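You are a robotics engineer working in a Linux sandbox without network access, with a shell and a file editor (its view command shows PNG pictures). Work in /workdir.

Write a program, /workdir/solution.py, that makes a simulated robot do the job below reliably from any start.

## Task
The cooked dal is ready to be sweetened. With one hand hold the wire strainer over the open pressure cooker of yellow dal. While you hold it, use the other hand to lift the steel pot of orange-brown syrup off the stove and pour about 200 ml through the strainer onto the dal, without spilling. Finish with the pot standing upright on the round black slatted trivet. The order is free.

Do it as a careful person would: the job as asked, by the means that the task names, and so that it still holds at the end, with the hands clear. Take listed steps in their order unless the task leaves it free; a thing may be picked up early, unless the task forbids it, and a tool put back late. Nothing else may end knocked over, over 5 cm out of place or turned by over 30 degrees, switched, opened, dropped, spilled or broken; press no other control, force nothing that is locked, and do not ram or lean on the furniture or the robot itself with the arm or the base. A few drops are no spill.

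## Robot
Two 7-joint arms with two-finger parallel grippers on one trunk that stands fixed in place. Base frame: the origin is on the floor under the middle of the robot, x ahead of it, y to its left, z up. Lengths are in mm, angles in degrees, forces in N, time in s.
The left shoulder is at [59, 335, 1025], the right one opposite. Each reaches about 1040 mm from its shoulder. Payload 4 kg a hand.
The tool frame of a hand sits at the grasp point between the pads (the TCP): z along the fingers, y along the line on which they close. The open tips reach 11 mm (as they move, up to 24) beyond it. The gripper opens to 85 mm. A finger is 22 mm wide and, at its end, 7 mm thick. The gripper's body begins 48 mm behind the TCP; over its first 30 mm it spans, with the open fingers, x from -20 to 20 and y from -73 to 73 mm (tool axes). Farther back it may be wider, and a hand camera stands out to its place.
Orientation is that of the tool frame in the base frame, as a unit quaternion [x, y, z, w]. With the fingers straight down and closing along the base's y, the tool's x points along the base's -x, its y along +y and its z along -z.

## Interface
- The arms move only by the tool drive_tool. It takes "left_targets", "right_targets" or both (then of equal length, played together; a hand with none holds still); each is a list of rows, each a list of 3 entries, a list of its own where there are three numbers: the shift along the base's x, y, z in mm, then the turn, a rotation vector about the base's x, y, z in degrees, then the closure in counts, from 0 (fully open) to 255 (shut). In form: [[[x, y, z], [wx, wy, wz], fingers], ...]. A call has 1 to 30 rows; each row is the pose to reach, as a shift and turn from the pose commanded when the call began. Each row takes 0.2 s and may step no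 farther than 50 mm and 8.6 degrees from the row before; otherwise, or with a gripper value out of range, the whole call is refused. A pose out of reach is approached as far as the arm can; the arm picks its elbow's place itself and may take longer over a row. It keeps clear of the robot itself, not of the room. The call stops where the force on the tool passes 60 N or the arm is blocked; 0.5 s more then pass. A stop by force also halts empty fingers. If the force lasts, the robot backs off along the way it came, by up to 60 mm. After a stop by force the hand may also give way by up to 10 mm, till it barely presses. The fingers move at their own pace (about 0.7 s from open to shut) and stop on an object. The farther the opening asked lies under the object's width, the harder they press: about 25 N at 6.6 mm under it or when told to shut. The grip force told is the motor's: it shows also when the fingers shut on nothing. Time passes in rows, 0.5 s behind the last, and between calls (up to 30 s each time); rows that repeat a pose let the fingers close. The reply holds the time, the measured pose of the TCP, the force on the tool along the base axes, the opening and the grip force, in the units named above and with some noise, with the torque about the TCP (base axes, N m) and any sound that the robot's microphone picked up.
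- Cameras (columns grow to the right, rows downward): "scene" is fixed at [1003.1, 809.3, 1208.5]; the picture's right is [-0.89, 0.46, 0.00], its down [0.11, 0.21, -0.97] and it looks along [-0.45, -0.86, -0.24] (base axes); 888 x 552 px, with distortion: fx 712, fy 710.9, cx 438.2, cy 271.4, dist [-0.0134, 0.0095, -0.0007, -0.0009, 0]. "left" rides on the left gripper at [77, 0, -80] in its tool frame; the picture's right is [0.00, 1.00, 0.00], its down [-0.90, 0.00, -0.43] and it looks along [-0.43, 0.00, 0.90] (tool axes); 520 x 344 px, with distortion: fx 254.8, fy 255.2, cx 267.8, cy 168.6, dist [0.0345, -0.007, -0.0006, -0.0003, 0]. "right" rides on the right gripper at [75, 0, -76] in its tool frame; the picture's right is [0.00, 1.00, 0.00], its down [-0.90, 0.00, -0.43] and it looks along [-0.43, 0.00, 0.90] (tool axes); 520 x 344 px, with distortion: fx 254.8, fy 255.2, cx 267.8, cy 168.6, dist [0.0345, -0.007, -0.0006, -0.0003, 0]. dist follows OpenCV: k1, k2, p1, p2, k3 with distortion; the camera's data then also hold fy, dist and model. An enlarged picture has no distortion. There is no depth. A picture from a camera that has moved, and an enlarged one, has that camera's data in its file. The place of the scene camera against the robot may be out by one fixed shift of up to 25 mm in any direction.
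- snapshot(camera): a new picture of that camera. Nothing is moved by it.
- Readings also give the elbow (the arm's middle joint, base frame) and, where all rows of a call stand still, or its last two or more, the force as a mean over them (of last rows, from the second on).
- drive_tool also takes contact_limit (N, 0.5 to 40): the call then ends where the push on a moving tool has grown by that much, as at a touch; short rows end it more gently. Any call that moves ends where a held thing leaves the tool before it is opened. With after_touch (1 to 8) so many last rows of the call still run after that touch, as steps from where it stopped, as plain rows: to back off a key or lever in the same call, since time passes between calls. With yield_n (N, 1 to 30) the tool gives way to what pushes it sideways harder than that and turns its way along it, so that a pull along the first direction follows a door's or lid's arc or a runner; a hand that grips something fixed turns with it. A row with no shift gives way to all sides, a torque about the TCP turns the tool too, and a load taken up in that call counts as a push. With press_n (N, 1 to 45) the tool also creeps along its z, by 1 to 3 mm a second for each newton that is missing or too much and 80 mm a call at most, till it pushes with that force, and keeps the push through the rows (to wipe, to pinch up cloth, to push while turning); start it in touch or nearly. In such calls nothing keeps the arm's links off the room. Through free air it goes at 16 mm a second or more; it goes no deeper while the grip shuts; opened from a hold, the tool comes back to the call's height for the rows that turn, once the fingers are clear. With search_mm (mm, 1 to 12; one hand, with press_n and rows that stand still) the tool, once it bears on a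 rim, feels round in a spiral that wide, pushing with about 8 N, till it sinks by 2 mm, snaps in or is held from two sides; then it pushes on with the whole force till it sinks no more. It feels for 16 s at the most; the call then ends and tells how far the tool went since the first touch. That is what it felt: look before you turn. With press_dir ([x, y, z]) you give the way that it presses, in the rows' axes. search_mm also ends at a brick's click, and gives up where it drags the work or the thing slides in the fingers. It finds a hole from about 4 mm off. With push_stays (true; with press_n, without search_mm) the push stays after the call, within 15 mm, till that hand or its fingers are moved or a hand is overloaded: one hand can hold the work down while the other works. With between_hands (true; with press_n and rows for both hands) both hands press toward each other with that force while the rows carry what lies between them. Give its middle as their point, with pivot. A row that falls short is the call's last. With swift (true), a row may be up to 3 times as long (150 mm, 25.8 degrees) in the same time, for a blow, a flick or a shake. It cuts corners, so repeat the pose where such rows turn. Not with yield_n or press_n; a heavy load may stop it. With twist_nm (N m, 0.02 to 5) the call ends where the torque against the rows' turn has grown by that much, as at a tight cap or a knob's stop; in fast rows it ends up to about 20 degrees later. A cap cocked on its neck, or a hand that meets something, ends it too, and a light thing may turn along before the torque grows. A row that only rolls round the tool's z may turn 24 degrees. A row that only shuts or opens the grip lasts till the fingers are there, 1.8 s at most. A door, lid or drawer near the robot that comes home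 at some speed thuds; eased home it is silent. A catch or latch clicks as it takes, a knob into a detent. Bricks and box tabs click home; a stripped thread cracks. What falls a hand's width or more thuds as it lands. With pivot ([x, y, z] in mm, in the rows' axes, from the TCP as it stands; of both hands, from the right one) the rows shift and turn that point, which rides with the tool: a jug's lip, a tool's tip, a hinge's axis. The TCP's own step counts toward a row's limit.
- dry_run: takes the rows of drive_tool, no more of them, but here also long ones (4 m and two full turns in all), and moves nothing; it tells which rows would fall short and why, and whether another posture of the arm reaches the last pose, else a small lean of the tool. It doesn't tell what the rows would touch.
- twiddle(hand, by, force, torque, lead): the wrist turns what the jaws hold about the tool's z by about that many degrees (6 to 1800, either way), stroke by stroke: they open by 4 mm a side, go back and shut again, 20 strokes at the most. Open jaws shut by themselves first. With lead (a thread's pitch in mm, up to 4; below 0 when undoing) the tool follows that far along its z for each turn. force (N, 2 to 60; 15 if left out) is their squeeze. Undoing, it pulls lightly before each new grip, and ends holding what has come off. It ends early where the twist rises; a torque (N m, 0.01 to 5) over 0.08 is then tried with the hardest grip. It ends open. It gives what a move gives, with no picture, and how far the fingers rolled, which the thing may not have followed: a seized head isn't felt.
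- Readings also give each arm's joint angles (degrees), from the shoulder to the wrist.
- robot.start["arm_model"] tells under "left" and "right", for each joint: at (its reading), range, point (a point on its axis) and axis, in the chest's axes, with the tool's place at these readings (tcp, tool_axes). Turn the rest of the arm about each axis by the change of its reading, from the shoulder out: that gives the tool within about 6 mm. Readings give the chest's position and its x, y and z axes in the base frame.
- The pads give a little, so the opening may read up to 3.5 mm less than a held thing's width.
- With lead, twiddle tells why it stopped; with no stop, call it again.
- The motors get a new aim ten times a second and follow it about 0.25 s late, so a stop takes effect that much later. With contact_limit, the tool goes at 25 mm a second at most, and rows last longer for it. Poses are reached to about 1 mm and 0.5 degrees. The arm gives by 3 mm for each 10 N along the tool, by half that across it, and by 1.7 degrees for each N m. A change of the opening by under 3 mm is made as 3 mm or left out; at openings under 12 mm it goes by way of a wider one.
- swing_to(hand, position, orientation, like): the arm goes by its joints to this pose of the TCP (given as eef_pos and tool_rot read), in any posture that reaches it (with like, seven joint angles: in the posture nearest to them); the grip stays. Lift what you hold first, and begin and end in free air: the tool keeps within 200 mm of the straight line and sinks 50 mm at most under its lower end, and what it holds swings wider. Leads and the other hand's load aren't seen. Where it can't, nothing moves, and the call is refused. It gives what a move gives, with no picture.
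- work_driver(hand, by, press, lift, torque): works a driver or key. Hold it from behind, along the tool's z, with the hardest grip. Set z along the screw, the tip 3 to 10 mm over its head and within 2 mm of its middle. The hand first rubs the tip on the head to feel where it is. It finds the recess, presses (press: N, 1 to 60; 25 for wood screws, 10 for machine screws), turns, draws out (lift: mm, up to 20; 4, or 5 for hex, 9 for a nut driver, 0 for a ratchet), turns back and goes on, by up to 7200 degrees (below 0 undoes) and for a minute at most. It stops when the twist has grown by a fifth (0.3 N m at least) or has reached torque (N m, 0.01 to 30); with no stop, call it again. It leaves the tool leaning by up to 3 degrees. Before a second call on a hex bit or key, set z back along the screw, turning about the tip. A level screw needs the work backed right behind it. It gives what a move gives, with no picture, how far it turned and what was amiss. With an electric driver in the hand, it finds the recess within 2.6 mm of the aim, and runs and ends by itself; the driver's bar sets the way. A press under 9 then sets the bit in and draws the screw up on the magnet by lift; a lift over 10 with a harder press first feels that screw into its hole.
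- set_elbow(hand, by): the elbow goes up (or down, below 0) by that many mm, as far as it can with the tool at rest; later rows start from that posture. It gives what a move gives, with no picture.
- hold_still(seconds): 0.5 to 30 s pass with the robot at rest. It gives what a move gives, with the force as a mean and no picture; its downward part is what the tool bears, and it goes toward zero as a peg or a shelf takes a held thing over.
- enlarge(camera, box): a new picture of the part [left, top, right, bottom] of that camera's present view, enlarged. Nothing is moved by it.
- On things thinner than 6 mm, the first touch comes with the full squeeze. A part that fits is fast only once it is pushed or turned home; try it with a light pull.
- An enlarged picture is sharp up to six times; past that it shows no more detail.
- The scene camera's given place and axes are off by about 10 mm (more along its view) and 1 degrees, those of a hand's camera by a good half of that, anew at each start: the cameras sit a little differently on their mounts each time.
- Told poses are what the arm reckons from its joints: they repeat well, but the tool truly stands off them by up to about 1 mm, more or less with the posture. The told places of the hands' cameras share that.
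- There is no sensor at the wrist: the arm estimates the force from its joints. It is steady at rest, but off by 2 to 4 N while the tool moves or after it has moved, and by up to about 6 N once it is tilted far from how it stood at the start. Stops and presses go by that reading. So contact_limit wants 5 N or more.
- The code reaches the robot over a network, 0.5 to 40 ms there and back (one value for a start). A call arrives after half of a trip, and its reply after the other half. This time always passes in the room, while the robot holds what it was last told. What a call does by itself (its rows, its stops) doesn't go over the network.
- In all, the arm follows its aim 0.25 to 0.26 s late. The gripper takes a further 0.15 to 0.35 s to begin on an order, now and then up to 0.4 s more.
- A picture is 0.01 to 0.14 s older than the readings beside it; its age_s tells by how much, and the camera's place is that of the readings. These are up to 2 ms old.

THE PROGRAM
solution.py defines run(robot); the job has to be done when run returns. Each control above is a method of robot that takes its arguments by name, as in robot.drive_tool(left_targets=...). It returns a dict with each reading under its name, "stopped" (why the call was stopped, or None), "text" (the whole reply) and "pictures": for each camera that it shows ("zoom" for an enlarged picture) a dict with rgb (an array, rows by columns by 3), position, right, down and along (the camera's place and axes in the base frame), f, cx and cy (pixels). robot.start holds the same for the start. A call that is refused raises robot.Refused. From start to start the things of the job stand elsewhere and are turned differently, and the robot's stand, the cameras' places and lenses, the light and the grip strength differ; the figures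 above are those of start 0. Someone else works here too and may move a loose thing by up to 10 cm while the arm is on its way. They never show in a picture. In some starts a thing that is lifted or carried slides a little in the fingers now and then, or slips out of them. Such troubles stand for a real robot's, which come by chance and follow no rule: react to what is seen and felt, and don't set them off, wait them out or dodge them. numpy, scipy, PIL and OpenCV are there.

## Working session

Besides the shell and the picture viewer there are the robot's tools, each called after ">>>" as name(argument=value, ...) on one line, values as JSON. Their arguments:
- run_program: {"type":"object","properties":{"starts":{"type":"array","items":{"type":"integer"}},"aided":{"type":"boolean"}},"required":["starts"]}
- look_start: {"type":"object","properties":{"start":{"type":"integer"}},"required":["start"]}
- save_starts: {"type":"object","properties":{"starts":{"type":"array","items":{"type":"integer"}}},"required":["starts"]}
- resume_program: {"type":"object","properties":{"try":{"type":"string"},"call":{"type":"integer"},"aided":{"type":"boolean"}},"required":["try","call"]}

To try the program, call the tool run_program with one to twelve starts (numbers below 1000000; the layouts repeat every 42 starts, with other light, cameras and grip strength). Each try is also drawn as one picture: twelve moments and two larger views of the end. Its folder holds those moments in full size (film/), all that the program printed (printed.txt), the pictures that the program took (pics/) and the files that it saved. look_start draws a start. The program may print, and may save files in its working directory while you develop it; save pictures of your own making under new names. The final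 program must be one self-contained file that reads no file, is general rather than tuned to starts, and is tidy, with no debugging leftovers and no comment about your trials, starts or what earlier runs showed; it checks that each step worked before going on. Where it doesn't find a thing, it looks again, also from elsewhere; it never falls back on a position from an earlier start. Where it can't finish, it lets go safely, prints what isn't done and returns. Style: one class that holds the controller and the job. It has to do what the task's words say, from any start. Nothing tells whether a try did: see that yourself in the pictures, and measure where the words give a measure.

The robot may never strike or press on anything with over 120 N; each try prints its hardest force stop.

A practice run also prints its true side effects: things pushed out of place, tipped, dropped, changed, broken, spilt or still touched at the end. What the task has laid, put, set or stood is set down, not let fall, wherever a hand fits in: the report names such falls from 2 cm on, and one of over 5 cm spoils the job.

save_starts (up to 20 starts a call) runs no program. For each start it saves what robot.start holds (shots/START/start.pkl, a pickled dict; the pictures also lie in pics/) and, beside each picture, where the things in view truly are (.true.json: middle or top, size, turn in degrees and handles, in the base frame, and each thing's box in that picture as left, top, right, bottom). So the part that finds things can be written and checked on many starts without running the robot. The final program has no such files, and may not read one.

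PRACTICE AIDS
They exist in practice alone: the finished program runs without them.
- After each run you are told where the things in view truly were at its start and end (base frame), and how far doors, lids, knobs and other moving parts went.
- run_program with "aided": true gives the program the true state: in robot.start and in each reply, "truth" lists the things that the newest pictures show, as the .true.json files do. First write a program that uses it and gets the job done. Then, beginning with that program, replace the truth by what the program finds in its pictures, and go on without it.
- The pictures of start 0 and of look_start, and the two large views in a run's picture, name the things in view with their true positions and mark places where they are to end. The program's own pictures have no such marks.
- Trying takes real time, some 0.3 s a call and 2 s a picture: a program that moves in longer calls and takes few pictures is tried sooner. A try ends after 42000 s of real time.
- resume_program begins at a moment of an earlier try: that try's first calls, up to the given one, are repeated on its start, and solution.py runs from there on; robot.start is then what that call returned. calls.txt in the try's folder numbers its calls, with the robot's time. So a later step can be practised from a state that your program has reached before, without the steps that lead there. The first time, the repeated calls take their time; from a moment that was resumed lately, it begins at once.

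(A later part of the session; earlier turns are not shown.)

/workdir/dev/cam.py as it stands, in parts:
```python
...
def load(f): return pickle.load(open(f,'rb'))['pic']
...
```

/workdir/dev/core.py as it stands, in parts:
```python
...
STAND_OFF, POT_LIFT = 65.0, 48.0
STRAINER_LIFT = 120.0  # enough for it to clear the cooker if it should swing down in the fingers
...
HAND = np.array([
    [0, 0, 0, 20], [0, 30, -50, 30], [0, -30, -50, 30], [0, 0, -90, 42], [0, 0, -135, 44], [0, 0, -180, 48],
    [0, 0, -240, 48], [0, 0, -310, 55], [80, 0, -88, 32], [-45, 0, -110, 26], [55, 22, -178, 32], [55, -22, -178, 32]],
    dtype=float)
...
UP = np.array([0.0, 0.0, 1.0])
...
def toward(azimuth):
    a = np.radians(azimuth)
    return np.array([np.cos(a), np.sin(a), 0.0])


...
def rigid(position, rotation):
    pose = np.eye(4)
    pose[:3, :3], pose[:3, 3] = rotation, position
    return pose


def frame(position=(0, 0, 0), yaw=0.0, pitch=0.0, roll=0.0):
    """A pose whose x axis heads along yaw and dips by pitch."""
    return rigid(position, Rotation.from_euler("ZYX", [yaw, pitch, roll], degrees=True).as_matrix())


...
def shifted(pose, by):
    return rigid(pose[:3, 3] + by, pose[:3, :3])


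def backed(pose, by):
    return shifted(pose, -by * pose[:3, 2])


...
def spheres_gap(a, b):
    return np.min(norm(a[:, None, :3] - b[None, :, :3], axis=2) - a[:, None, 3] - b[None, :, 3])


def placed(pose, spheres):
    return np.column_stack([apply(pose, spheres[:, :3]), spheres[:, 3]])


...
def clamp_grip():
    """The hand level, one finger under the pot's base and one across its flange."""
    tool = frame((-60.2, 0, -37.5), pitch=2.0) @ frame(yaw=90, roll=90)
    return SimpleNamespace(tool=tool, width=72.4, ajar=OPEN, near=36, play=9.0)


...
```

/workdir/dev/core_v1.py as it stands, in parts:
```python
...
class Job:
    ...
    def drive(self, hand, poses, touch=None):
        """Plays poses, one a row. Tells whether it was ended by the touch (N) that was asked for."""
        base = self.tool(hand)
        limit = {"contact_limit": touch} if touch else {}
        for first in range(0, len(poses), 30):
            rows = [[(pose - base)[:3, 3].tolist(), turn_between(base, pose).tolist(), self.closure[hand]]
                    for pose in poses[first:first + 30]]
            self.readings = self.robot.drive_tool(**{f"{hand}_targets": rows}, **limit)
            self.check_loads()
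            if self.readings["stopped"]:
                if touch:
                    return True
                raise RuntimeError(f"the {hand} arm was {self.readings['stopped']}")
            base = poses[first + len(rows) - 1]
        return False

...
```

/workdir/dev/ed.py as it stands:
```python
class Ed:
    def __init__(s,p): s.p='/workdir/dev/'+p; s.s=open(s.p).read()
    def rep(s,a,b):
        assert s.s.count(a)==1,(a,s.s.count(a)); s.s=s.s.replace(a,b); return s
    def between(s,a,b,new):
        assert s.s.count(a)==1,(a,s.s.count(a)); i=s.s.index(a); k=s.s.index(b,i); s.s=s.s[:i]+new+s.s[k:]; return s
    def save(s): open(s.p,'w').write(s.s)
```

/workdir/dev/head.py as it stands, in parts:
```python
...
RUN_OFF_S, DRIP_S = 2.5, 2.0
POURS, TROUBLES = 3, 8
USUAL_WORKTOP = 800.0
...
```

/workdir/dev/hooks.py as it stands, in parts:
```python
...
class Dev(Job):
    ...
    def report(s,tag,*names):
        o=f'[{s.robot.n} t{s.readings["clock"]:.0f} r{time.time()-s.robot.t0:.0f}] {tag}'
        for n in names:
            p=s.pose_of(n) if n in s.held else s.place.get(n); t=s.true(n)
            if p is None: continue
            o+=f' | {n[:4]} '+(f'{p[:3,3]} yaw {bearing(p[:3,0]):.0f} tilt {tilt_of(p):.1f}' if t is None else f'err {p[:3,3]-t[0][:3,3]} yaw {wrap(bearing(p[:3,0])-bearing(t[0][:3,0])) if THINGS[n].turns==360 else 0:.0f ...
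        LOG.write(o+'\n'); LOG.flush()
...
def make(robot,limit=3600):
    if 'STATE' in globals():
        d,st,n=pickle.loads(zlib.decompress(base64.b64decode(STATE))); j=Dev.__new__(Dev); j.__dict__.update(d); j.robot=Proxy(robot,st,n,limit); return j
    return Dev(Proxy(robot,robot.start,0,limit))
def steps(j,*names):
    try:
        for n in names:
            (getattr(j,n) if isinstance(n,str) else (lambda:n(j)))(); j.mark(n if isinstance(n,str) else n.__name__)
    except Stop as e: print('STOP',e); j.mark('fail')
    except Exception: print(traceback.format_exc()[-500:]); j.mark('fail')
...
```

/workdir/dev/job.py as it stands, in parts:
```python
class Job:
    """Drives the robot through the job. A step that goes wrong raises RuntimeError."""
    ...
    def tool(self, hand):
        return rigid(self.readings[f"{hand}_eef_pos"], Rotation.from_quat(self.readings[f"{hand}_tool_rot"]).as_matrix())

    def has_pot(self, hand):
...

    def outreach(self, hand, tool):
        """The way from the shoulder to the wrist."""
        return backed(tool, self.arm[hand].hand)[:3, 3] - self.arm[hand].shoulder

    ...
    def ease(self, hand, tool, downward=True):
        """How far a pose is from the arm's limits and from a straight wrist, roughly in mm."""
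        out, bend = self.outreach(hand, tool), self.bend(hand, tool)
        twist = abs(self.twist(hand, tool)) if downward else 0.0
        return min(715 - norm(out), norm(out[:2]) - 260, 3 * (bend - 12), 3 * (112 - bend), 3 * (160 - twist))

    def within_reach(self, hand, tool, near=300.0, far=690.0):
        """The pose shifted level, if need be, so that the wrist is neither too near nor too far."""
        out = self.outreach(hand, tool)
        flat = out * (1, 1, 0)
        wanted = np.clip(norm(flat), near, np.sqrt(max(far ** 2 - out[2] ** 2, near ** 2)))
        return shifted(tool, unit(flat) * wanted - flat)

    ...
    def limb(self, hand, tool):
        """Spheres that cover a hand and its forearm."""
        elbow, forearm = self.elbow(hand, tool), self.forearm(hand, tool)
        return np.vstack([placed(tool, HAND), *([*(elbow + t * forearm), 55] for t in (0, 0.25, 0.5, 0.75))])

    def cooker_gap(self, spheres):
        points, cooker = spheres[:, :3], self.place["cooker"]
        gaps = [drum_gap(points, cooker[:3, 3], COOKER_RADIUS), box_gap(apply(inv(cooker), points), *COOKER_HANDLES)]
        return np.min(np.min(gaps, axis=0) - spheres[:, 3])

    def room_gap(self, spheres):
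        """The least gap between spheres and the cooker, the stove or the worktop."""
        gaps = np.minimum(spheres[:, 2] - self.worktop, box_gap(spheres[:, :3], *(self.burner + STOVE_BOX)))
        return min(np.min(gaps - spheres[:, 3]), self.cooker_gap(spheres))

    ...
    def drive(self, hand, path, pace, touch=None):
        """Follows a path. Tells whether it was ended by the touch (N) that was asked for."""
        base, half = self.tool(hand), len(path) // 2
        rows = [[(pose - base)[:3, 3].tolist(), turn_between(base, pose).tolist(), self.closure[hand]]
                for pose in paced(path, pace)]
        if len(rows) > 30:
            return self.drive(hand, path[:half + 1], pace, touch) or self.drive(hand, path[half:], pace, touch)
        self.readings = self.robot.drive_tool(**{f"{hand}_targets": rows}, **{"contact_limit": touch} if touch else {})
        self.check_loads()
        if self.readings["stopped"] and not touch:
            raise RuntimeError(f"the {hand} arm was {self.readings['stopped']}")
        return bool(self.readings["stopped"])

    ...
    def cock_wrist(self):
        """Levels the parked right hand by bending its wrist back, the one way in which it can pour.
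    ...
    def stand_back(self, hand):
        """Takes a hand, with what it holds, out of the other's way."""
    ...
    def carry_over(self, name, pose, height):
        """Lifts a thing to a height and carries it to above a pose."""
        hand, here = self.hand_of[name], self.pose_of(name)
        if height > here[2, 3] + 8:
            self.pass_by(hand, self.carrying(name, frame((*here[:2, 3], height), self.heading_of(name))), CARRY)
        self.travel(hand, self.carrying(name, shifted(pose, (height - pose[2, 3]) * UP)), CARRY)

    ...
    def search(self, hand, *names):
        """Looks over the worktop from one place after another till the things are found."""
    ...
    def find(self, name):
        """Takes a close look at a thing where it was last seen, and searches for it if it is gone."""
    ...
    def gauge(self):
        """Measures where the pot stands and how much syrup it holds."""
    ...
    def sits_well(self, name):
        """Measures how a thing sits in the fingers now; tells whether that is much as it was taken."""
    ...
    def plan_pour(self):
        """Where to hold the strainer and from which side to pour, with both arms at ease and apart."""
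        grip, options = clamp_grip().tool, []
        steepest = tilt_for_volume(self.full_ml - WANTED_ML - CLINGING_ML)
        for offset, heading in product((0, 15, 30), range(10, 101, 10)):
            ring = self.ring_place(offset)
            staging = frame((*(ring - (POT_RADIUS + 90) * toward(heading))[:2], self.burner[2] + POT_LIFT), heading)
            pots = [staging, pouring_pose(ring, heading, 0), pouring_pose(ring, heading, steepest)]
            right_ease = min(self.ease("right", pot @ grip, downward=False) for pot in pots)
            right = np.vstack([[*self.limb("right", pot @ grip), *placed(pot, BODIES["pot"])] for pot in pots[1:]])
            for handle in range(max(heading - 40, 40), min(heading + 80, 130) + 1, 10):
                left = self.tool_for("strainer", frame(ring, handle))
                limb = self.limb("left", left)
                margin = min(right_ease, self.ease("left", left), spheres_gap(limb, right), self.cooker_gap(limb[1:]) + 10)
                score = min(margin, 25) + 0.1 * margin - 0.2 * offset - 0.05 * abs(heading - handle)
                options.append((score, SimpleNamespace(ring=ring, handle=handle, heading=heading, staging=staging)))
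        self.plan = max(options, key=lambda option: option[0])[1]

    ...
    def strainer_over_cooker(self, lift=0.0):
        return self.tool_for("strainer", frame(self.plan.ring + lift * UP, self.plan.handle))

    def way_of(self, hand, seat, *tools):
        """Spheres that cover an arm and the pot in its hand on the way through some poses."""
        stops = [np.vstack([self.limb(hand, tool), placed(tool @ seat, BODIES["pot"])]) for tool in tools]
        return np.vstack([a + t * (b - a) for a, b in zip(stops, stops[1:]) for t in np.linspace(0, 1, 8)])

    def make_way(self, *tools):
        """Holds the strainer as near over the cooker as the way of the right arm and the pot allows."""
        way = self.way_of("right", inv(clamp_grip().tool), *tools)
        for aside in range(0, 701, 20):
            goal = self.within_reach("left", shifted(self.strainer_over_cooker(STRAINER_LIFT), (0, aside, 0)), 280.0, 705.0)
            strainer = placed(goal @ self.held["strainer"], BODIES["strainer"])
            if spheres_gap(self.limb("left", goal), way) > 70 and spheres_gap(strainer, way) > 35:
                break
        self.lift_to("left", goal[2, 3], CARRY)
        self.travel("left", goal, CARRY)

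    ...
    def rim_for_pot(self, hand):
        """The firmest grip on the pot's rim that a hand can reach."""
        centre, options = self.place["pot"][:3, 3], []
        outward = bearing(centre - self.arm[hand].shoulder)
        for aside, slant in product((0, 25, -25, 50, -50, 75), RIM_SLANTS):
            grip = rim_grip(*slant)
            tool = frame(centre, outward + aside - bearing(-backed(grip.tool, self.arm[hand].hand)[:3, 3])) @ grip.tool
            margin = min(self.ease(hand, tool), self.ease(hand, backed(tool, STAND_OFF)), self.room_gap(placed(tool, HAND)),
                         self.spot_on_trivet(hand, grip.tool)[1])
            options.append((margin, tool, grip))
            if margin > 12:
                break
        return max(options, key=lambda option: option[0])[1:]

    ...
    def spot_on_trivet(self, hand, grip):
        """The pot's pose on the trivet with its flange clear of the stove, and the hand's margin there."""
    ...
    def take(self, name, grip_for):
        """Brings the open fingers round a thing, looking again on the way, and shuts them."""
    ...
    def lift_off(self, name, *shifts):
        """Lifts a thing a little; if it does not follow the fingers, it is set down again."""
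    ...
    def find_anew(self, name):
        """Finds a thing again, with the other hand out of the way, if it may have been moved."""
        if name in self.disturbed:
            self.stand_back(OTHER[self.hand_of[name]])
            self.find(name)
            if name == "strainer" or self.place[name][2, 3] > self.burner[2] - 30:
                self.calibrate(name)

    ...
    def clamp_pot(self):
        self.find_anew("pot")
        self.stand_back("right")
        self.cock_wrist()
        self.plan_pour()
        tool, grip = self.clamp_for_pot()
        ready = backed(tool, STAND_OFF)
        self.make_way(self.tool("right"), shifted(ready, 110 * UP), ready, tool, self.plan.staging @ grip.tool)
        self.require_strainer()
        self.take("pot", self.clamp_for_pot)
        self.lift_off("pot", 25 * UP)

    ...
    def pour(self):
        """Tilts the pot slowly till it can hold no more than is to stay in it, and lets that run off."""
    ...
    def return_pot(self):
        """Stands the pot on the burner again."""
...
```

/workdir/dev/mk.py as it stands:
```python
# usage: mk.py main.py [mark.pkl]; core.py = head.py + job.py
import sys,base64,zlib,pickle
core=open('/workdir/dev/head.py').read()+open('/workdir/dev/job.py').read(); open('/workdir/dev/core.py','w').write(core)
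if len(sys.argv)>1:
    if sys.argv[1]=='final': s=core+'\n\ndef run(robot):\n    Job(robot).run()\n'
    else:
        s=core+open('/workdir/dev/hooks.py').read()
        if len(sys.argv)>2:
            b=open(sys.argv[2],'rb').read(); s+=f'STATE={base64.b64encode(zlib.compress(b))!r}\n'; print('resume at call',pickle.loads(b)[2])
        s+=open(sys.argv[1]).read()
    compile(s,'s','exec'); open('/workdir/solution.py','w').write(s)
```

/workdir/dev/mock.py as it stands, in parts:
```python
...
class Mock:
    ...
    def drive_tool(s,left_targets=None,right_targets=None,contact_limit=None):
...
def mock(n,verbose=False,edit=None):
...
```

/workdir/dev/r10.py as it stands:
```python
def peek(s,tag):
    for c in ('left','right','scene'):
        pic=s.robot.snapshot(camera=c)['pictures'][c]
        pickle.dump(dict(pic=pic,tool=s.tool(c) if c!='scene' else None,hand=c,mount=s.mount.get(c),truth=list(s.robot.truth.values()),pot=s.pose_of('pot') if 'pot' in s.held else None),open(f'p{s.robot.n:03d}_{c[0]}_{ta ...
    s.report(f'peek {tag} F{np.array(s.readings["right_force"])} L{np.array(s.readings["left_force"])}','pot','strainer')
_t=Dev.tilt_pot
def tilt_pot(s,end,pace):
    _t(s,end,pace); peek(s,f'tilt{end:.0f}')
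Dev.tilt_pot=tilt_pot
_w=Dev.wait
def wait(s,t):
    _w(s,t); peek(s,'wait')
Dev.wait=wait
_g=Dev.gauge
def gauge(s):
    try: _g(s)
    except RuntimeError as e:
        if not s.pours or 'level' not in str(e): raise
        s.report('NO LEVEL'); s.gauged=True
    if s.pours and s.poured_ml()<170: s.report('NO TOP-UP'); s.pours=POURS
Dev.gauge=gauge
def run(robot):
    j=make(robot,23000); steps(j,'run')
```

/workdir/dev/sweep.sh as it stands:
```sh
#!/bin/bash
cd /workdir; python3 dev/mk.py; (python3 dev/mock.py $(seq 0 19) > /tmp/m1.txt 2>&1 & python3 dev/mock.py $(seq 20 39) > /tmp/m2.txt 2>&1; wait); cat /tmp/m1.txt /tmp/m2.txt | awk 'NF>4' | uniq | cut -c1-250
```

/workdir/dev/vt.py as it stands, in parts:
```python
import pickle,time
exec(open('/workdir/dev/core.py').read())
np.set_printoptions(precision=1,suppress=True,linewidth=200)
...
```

```bash
cd /workdir; cat > /tmp/e.py <<'E'
import sys; sys.path.insert(0,'/workdir/dev')
from ed import Ed
j=Ed('job.py')
j.rep('''        self.readings = self.robot.drive_tool(**{f"{hand}_targets": rows}, **{"contact_limit": touch} if touch else {})
''','''        limit = {"contact_limit": touch} if touch else {}
        self.readings = self.robot.drive_tool(**{f"{hand}_targets": rows}, **limit)
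''')
j.rep('''            if name == "strainer" or self.place[name][2, 3] > self.burner[2] - 30:
''','''            if name == "strainer" or self.pot_is_on_burner():
''')
j.rep('''    def outreach(self, hand, tool):''','''    def pot_is_on_burner(self):
        return self.place["pot"][2, 3] > self.burner[2] - 30

    def outreach(self, hand, tool):''')
j.rep('''        self.find_anew("pot")
        self.stand_back("right")
        self.cock_wrist()
''','''        self.find_anew("pot")
        if not self.pot_is_on_burner():
            raise RuntimeError("the pot is off the burner, so no finger fits under it")
        self.stand_back("right")
        self.cock_wrist()
''')
j.save()
h=Ed('head.py'); h.rep('POURS, TROUBLES = 3, 8','POURS, TROUBLES = 3, 10'); h.save()
E
python3 /tmp/e.py; cat dev/vt.py; awk 'length>120{print FILENAME": "FNR": "length}' dev/head.py dev/job.py; ls shots | tr '\n' ' '; for s in 60 81 3; do head -3 runs/022_start$s/trace.txt | cut -c1-200; done
```

```text
import pickle,time
exec(open('/workdir/dev/core.py').read())
np.set_printoptions(precision=1,suppress=True,linewidth=200)
def truth_pose(T,name):
    key={'pot':'steel pot','cooker':'pressure cooker','strainer':'wire strainer','trivet':'trivet'}[name]
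    t=[t for t in T if t['name']==key]
    if not t: return None
    t=t[0]; c=np.array(t['centre'])-{'cooker':64,'strainer':58}.get(name,0)*toward(t['yaw']); c[2]=t['foot_top_z'][1]
    return frame(c,t['yaw'])
def nominal(e):
    c=e['pic']; return np.linalg.inv(e['tool'])@rigid(c['position'],np.column_stack([c['right'],c['down'],c['along']]))
def logs(s):
    L=pickle.load(open(f'/workdir/runs/010_start{s}/log.pkl','rb')); T=sum([e['truth'] for e in L],[])
    return {e['hand'][0]+e['tag']:e for e in L},T
SS=(0,3,8,12,21,31,33,35)
def offline(s):
    import json,glob
    st=pickle.load(open(f'/workdir/shots/{s}/start.pkl','rb')); T=sum([json.load(open(f))['things'] for f in glob.glob(f'/workdir/shots/{s}/pics/*.true.json')],[])
    j=Job(SimpleNamespace(start=st)); j.place={n:truth_pose(T,n) for n in THINGS}; j.burner=j.place['pot'][:3,3]; return j
dev/job.py: 33: 121
dev/job.py: 419: 123
dev/job.py: 445: 124
dev/job.py: 469: 124
0 1 10 11 12 13 14 15 16 17 18 19 2 20 21 22 23 24 25 26 27 28 29 3 30 31 32 33 34 35 36 37 38 39 4 5 6 7 8 9 1 drive l stand_back>travel>pass_by>move>drive n15 t3.5 real4.0 p[ 447.2  439.  1130. ] q[-10  12   8  77  -2  91  93] w85.2 g0.1 F[-2.8 -1.   1.8] 
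2 drive r survey>search>pass_by>move>drive n23 t8.7 real5.3 p[ 498.8 -240.1 1212. ] q[11  7  0 71  0 85  1] w85.2 g0.0 F[ 0.4 -1.6 -0.6] 
3 snaps r f>survey>search>look>look n0 t0.0 real1.9 p[0] q[0] wNone gNone F[0] 
1 drive l stand_back>travel>pass_by>move>drive n15 t3.5 real3.6 p[ 446.9  439.3 1129.8] q[-8 12 10 78 -2 90 93] w85.2 g0.1 F[ 0.3 -1.1 -0.8] 
2 drive r survey>search>pass_by>move>drive n23 t8.7 real5.1 p[ 500.1 -240.3 1212.4] q[23  7 14 71 -3 86  3] w85.2 g0.1 F[ 0.7 -0.1 -1.9] 
3 snaps r f>survey>search>look>look n0 t0.0 real2.8 p[0] q[0] wNone gNone F[0] 
1 drive l stand_back>travel>pass_by>move>drive n15 t3.5 real3.7 p[ 446.6  439.2 1130.1] q[-20  12  -6  77   1  91  89] w85.1 g0.1 F[-0.5  1.4  0.4] 
2 drive r survey>search>pass_by>move>drive n23 t8.7 real4.7 p[ 495.7 -241.  1212.3] q[-12   8 -29  71   5  85  -4] w85.1 g0.1 F[-0.6  0.4  2.8] 
3 snaps r f>survey>search>look>look n0 t0.0 real1.9 p[0] q[0] wNone gNone F[0] 
```

```bash
cd /workdir; cat > /tmp/e.py <<'E'
import sys; sys.path.insert(0,'/workdir/dev')
from ed import Ed
j=Ed('job.py')
j.rep('''        return rigid(self.readings[f"{hand}_eef_pos"], Rotation.from_quat(self.readings[f"{hand}_tool_rot"]).as_matrix())
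''','''        turn = Rotation.from_quat(self.readings[f"{hand}_tool_rot"])
        return rigid(self.readings[f"{hand}_eef_pos"], turn.as_matrix())
''')
j.rep('''        way = self.way_of("right", inv(clamp_grip().tool), *tools)
        for aside in range(0, 701, 20):
            goal = self.within_reach("left", shifted(self.strainer_over_cooker(STRAINER_LIFT), (0, aside, 0)), 280.0, 705.0)
''','''        way, over = self.way_of("right", inv(clamp_grip().tool), *tools), self.strainer_over_cooker(STRAINER_LIFT)
        for aside in range(0, 701, 20):
            goal = self.within_reach("left", shifted(over, (0, aside, 0)), 280.0, 705.0)
''')
j.rep('''                margin = min(right_ease, self.ease("left", left), spheres_gap(limb, right), self.cooker_gap(limb[1:]) + 10)
''','''                gap = min(spheres_gap(limb, right), self.cooker_gap(limb[1:]) + 10)
                margin = min(right_ease, self.ease("left", left), gap)
''')
j.rep('''            margin = min(self.ease(hand, tool), self.ease(hand, backed(tool, STAND_OFF)), self.room_gap(placed(tool, HAND)),
                         self.spot_on_trivet(hand, grip.tool)[1])
''','''            margin = min(self.ease(hand, tool), self.ease(hand, backed(tool, STAND_OFF)),
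                         self.room_gap(placed(tool, HAND)), self.spot_on_trivet(hand, grip.tool)[1])
''')
j.save()
E
python3 /tmp/e.py; python3 dev/mk.py
python3 - <<'E' > /tmp/keys.txt
import pickle
K={}
for n,m in ((12,'cal'),(14,'cal'),(25,'cal'),(34,'stress'),(13,'stress'),(39,'stress'),(0,'stress'),(24,'stress'),(5,'stress')):
    st=pickle.load(open(f'/workdir/shots/{n}/start.pkl','rb')); K[n]=([round(float(x),1) for x in list(st['left_eef_pos'])+list(st['right_eef_pos'])],m)
print('MODES=',K)
E
cat /tmp/keys.txt
cat > /tmp/cal.py <<'E'
def calib(j):
    j.stand_back('left'); j.search('right','cooker','pot'); j.gauge(); j.full_ml,j.burner=j.left_ml,j.place['pot'][:3,3]
    j.find('cooker'); j.stand_back('right'); j.cock_wrist()
    ring=np.array([640,j.place['cooker'][1,3]-300,943.])
    j.plan=SimpleNamespace(ring=ring,heading=0,handle=90,staging=frame((600,ring[1],j.burner[2]+POT_LIFT),0))
    j.plan.heading=30; j.plan.staging=frame((*(ring-120*toward(30))[:2],j.burner[2]+POT_LIFT),30)
    j.take('pot',j.clamp_for_pot); j.lift_off('pot',25*UP); j.stand_back('right')
    type(j).check_seats=lambda s:s.sits_well('pot')
    j.pour(); j.return_pot(); j.gauge(); print('CAL',j.full_ml,j.left_ml)
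E
(sed '/^def run(robot)/,$d' dev/r10.py; cat /tmp/keys.txt /tmp/cal.py; cat <<'E'
def run(robot):
    j=make(robot,23000); here=np.r_[robot.start['left_eef_pos'],robot.start['right_eef_pos']]
    mode=[m for k,m in MODES.values() if norm(here-k)<3]; j.report(f'mode {mode}')
    if 'cal' in mode: return steps(j,calib)
    if 'stress' in mode:
        _c=Dev.clamp_pot
        def clamp_pot(s):
            _c(s)
            for k in range(3):
                s.stand_back('right')
                if not s.sits_well('pot'): break
                s.carry_over('pot',frame(s.burner-(60,0,0),6),s.burner[2]+POT_LIFT)
                if not s.sits_well('pot'): break
            Dev.clamp_pot=_c
        Dev.clamp_pot=clamp_pot
    steps(j,'run')
E
) > dev/r11.py
cat > /tmp/c.py <<'E'
exec(open('/workdir/dev/mock.py').read().split("if __name__")[0]); exec(open('/tmp/cal.py').read())
Job.run=calib
for n in (12,14,25): mock(n,n==12)
E
python3 /tmp/c.py | tail -32 | cut -c1-160
```

```text
MODES= {12: ([413.6, 200.4, 1125.5, 363.5, -96.5, 1194.2], 'cal'), 14: ([392.3, 240.7, 1147.2, 455.9, -57.6, 1164.8], 'cal'), 25: ([390.6, 243.3, 1192.6, 369.6, -70.6, 1207.3], 'cal'), 34: ([425.7, 174.3, 1125.0, 345.6, -149.6, 1197.3], 'stress'), 13: ([385.9, 250.4, 1124.8, 439.5, -134.0, 1125.1], 'stress'), 39: ([330.1, 179.2, 1197.4, 356.1, -120.1, 1172.7], 'stress'), 0: ([409.7, 209.0, 1124.9, 352.2, -131.7, 1210.5], 'stress'), 24: ([417.1, 193.6, 1125.2, 368.4, -73.4, 1158.6], 'stress'), 5: ([418.0, 191.3, 1150.4, 437.9, -139.9, 1124.9], 'stress')}
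    r <module>>mock>calib>lift_off 6 [ 759.   44. 1006.] [ 31.  55. -17.  91. -37. -67. 122.]
    r stand_back>carry_over>pass_by>move 4 [ 759.   44. 1029.] [ 30.  53. -18.  91. -39. -66. 124.]
    r travel>pass_by>move>drive 18 [ 631. -299. 1030.] [-18.  39.  -6. 137.  31. -83.  91.]
    r travel>pass_by>move>drive 18 [ 484. -637. 1030.] [ -66.   49.    8.   98.   98. -100.   58.]
    r mock>calib>pour>move 4 [ 500. -628. 1015.] [-65.  50.   6.  99.  97. -97.  60.]
    r mock>calib>pour>tilt_pot 10 [ 505. -625. 1048.] [-55.  33.  15.  94. 110. -83.  37.]
    r mock>calib>pour>tilt_pot 13 [ 514. -620. 1066.] [-47.  28.  18.  89. 120. -80.  24.]
    r mock>calib>pour>tilt_pot 4 [ 516. -618. 1070.] [-45.  27.  19.  87. 122. -79.  20.]
    r mock>calib>pour>tilt_pot 15 [ 500. -628. 1015.] [-66.  50.   6.  99.  97. -97.  60.]
    r stand_back>carry_over>pass_by>move 4 [ 500. -628. 1030.] [-66.  48.   6.  99.  97. -97.  58.]
    r carry_over>travel>pass_by>move 4 [ 484. -637. 1030.] [-68.  48.   6.  98.  99. -98.  58.]
    r travel>pass_by>move>drive 18 [ 630. -303. 1030.] [-26.  40. -16. 137.  31. -79.  97.]
    r travel>pass_by>move>drive 17 [ 748.   38. 1029.] [ 25.  54. -28.  93. -36. -71. 129.]
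    elbow [ 43.  50.   2.  94. -42. -59. 112.]
    r calib>return_pot>lower_onto>move 5 [748.  38. 993.] [ 43.  54.   2.  94. -41. -62. 109.]
    r calib>return_pot>lower_onto>feel_toward 7 [748.  38. 976.] [ 43.  56.   2.  94. -40. -63. 108.]
    r mock>calib>return_pot>let_go 4 [748.  38. 976.] [ 43.  56.   2.  94. -40. -63. 108.]
    r return_pot>let_go>pass_by>move 8 [684.  31. 979.] [ 46.  53.   1. 105. -43. -71. 105.]
    r rise>lift_to>pass_by>move 4 [ 684.   31. 1090.] [ 46.  39.   1. 104. -48. -60. 116.]
    r return_pot>rise>pass_by>move 11 [ 718. -410. 1130.] [-11.  27.  10. 119.  30. -59.  70.]
    swing [-16.  12.   0.  77.  -0.  91.   1.]
    r gauge>calibrate>pass_by>move 13 [ 626.   54. 1139.] [  51.   39.   -2.   50.   44.   77. -119.]
    r gauge>calibrate>pass_by>move 9 [ 677.  -33. 1151.] [-25.  33. -63.  93.  30.  10. -56.]
    elbow [ 17.  20.   4.  95. -80.  27.  36.]
    r gauge>calibrate>pass_by>move 9 [ 687.  -26. 1146.] [ 35.  23.  17.  79. -23.  34.  30.]
    r gauge>calibrate>pass_by>move 10 [ 686.  -46. 1147.] [ 14.  22.  -6.  81. -24.  32. 100.]
CAL 489.75710563032555 290.40084788977634
12 104 r h30/90 -/r:pot=-20.0[32, 57, -17, 95, -37, -72, 119]
CAL 489.75710563032555 290.40084788977634
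14 100 r h30/90 -/r:pot=-20.0
CAL 489.75710563032555 290.40084788977634
25 99 r h30/90 -/r:pot=-20.0
```

```bash
cd /workdir; cp dev/job.py dev/job_v6.py; cp dev/head.py dev/head_v6.py; python3 dev/mk.py final; cp solution.py dev/solution_v6.py; G=19 dev/sweep.sh; python3 dev/mk.py dev/r11.py
```

```text
0 220 l h60/100 line_up/r:limJ6=3.6
6 196 l h60/60 survey/l:limJ7=4.0
9 213 r h70/80 set_pot_down/l:limJ6=2.9 -/l:limJ6=4.0
26 213 r h70/80 set_pot_down/l:limJ6=5.7 -/l:limJ6=5.6
27 212 l h80/80 line_up/r:limJ6=4.5
28 217 l h70/110 pour/r:load=14.1
38 212 l h80/80 line_up/r:limJ6=4.5
39 222 l h60/100 line_up/r:limJ6=3.1
```

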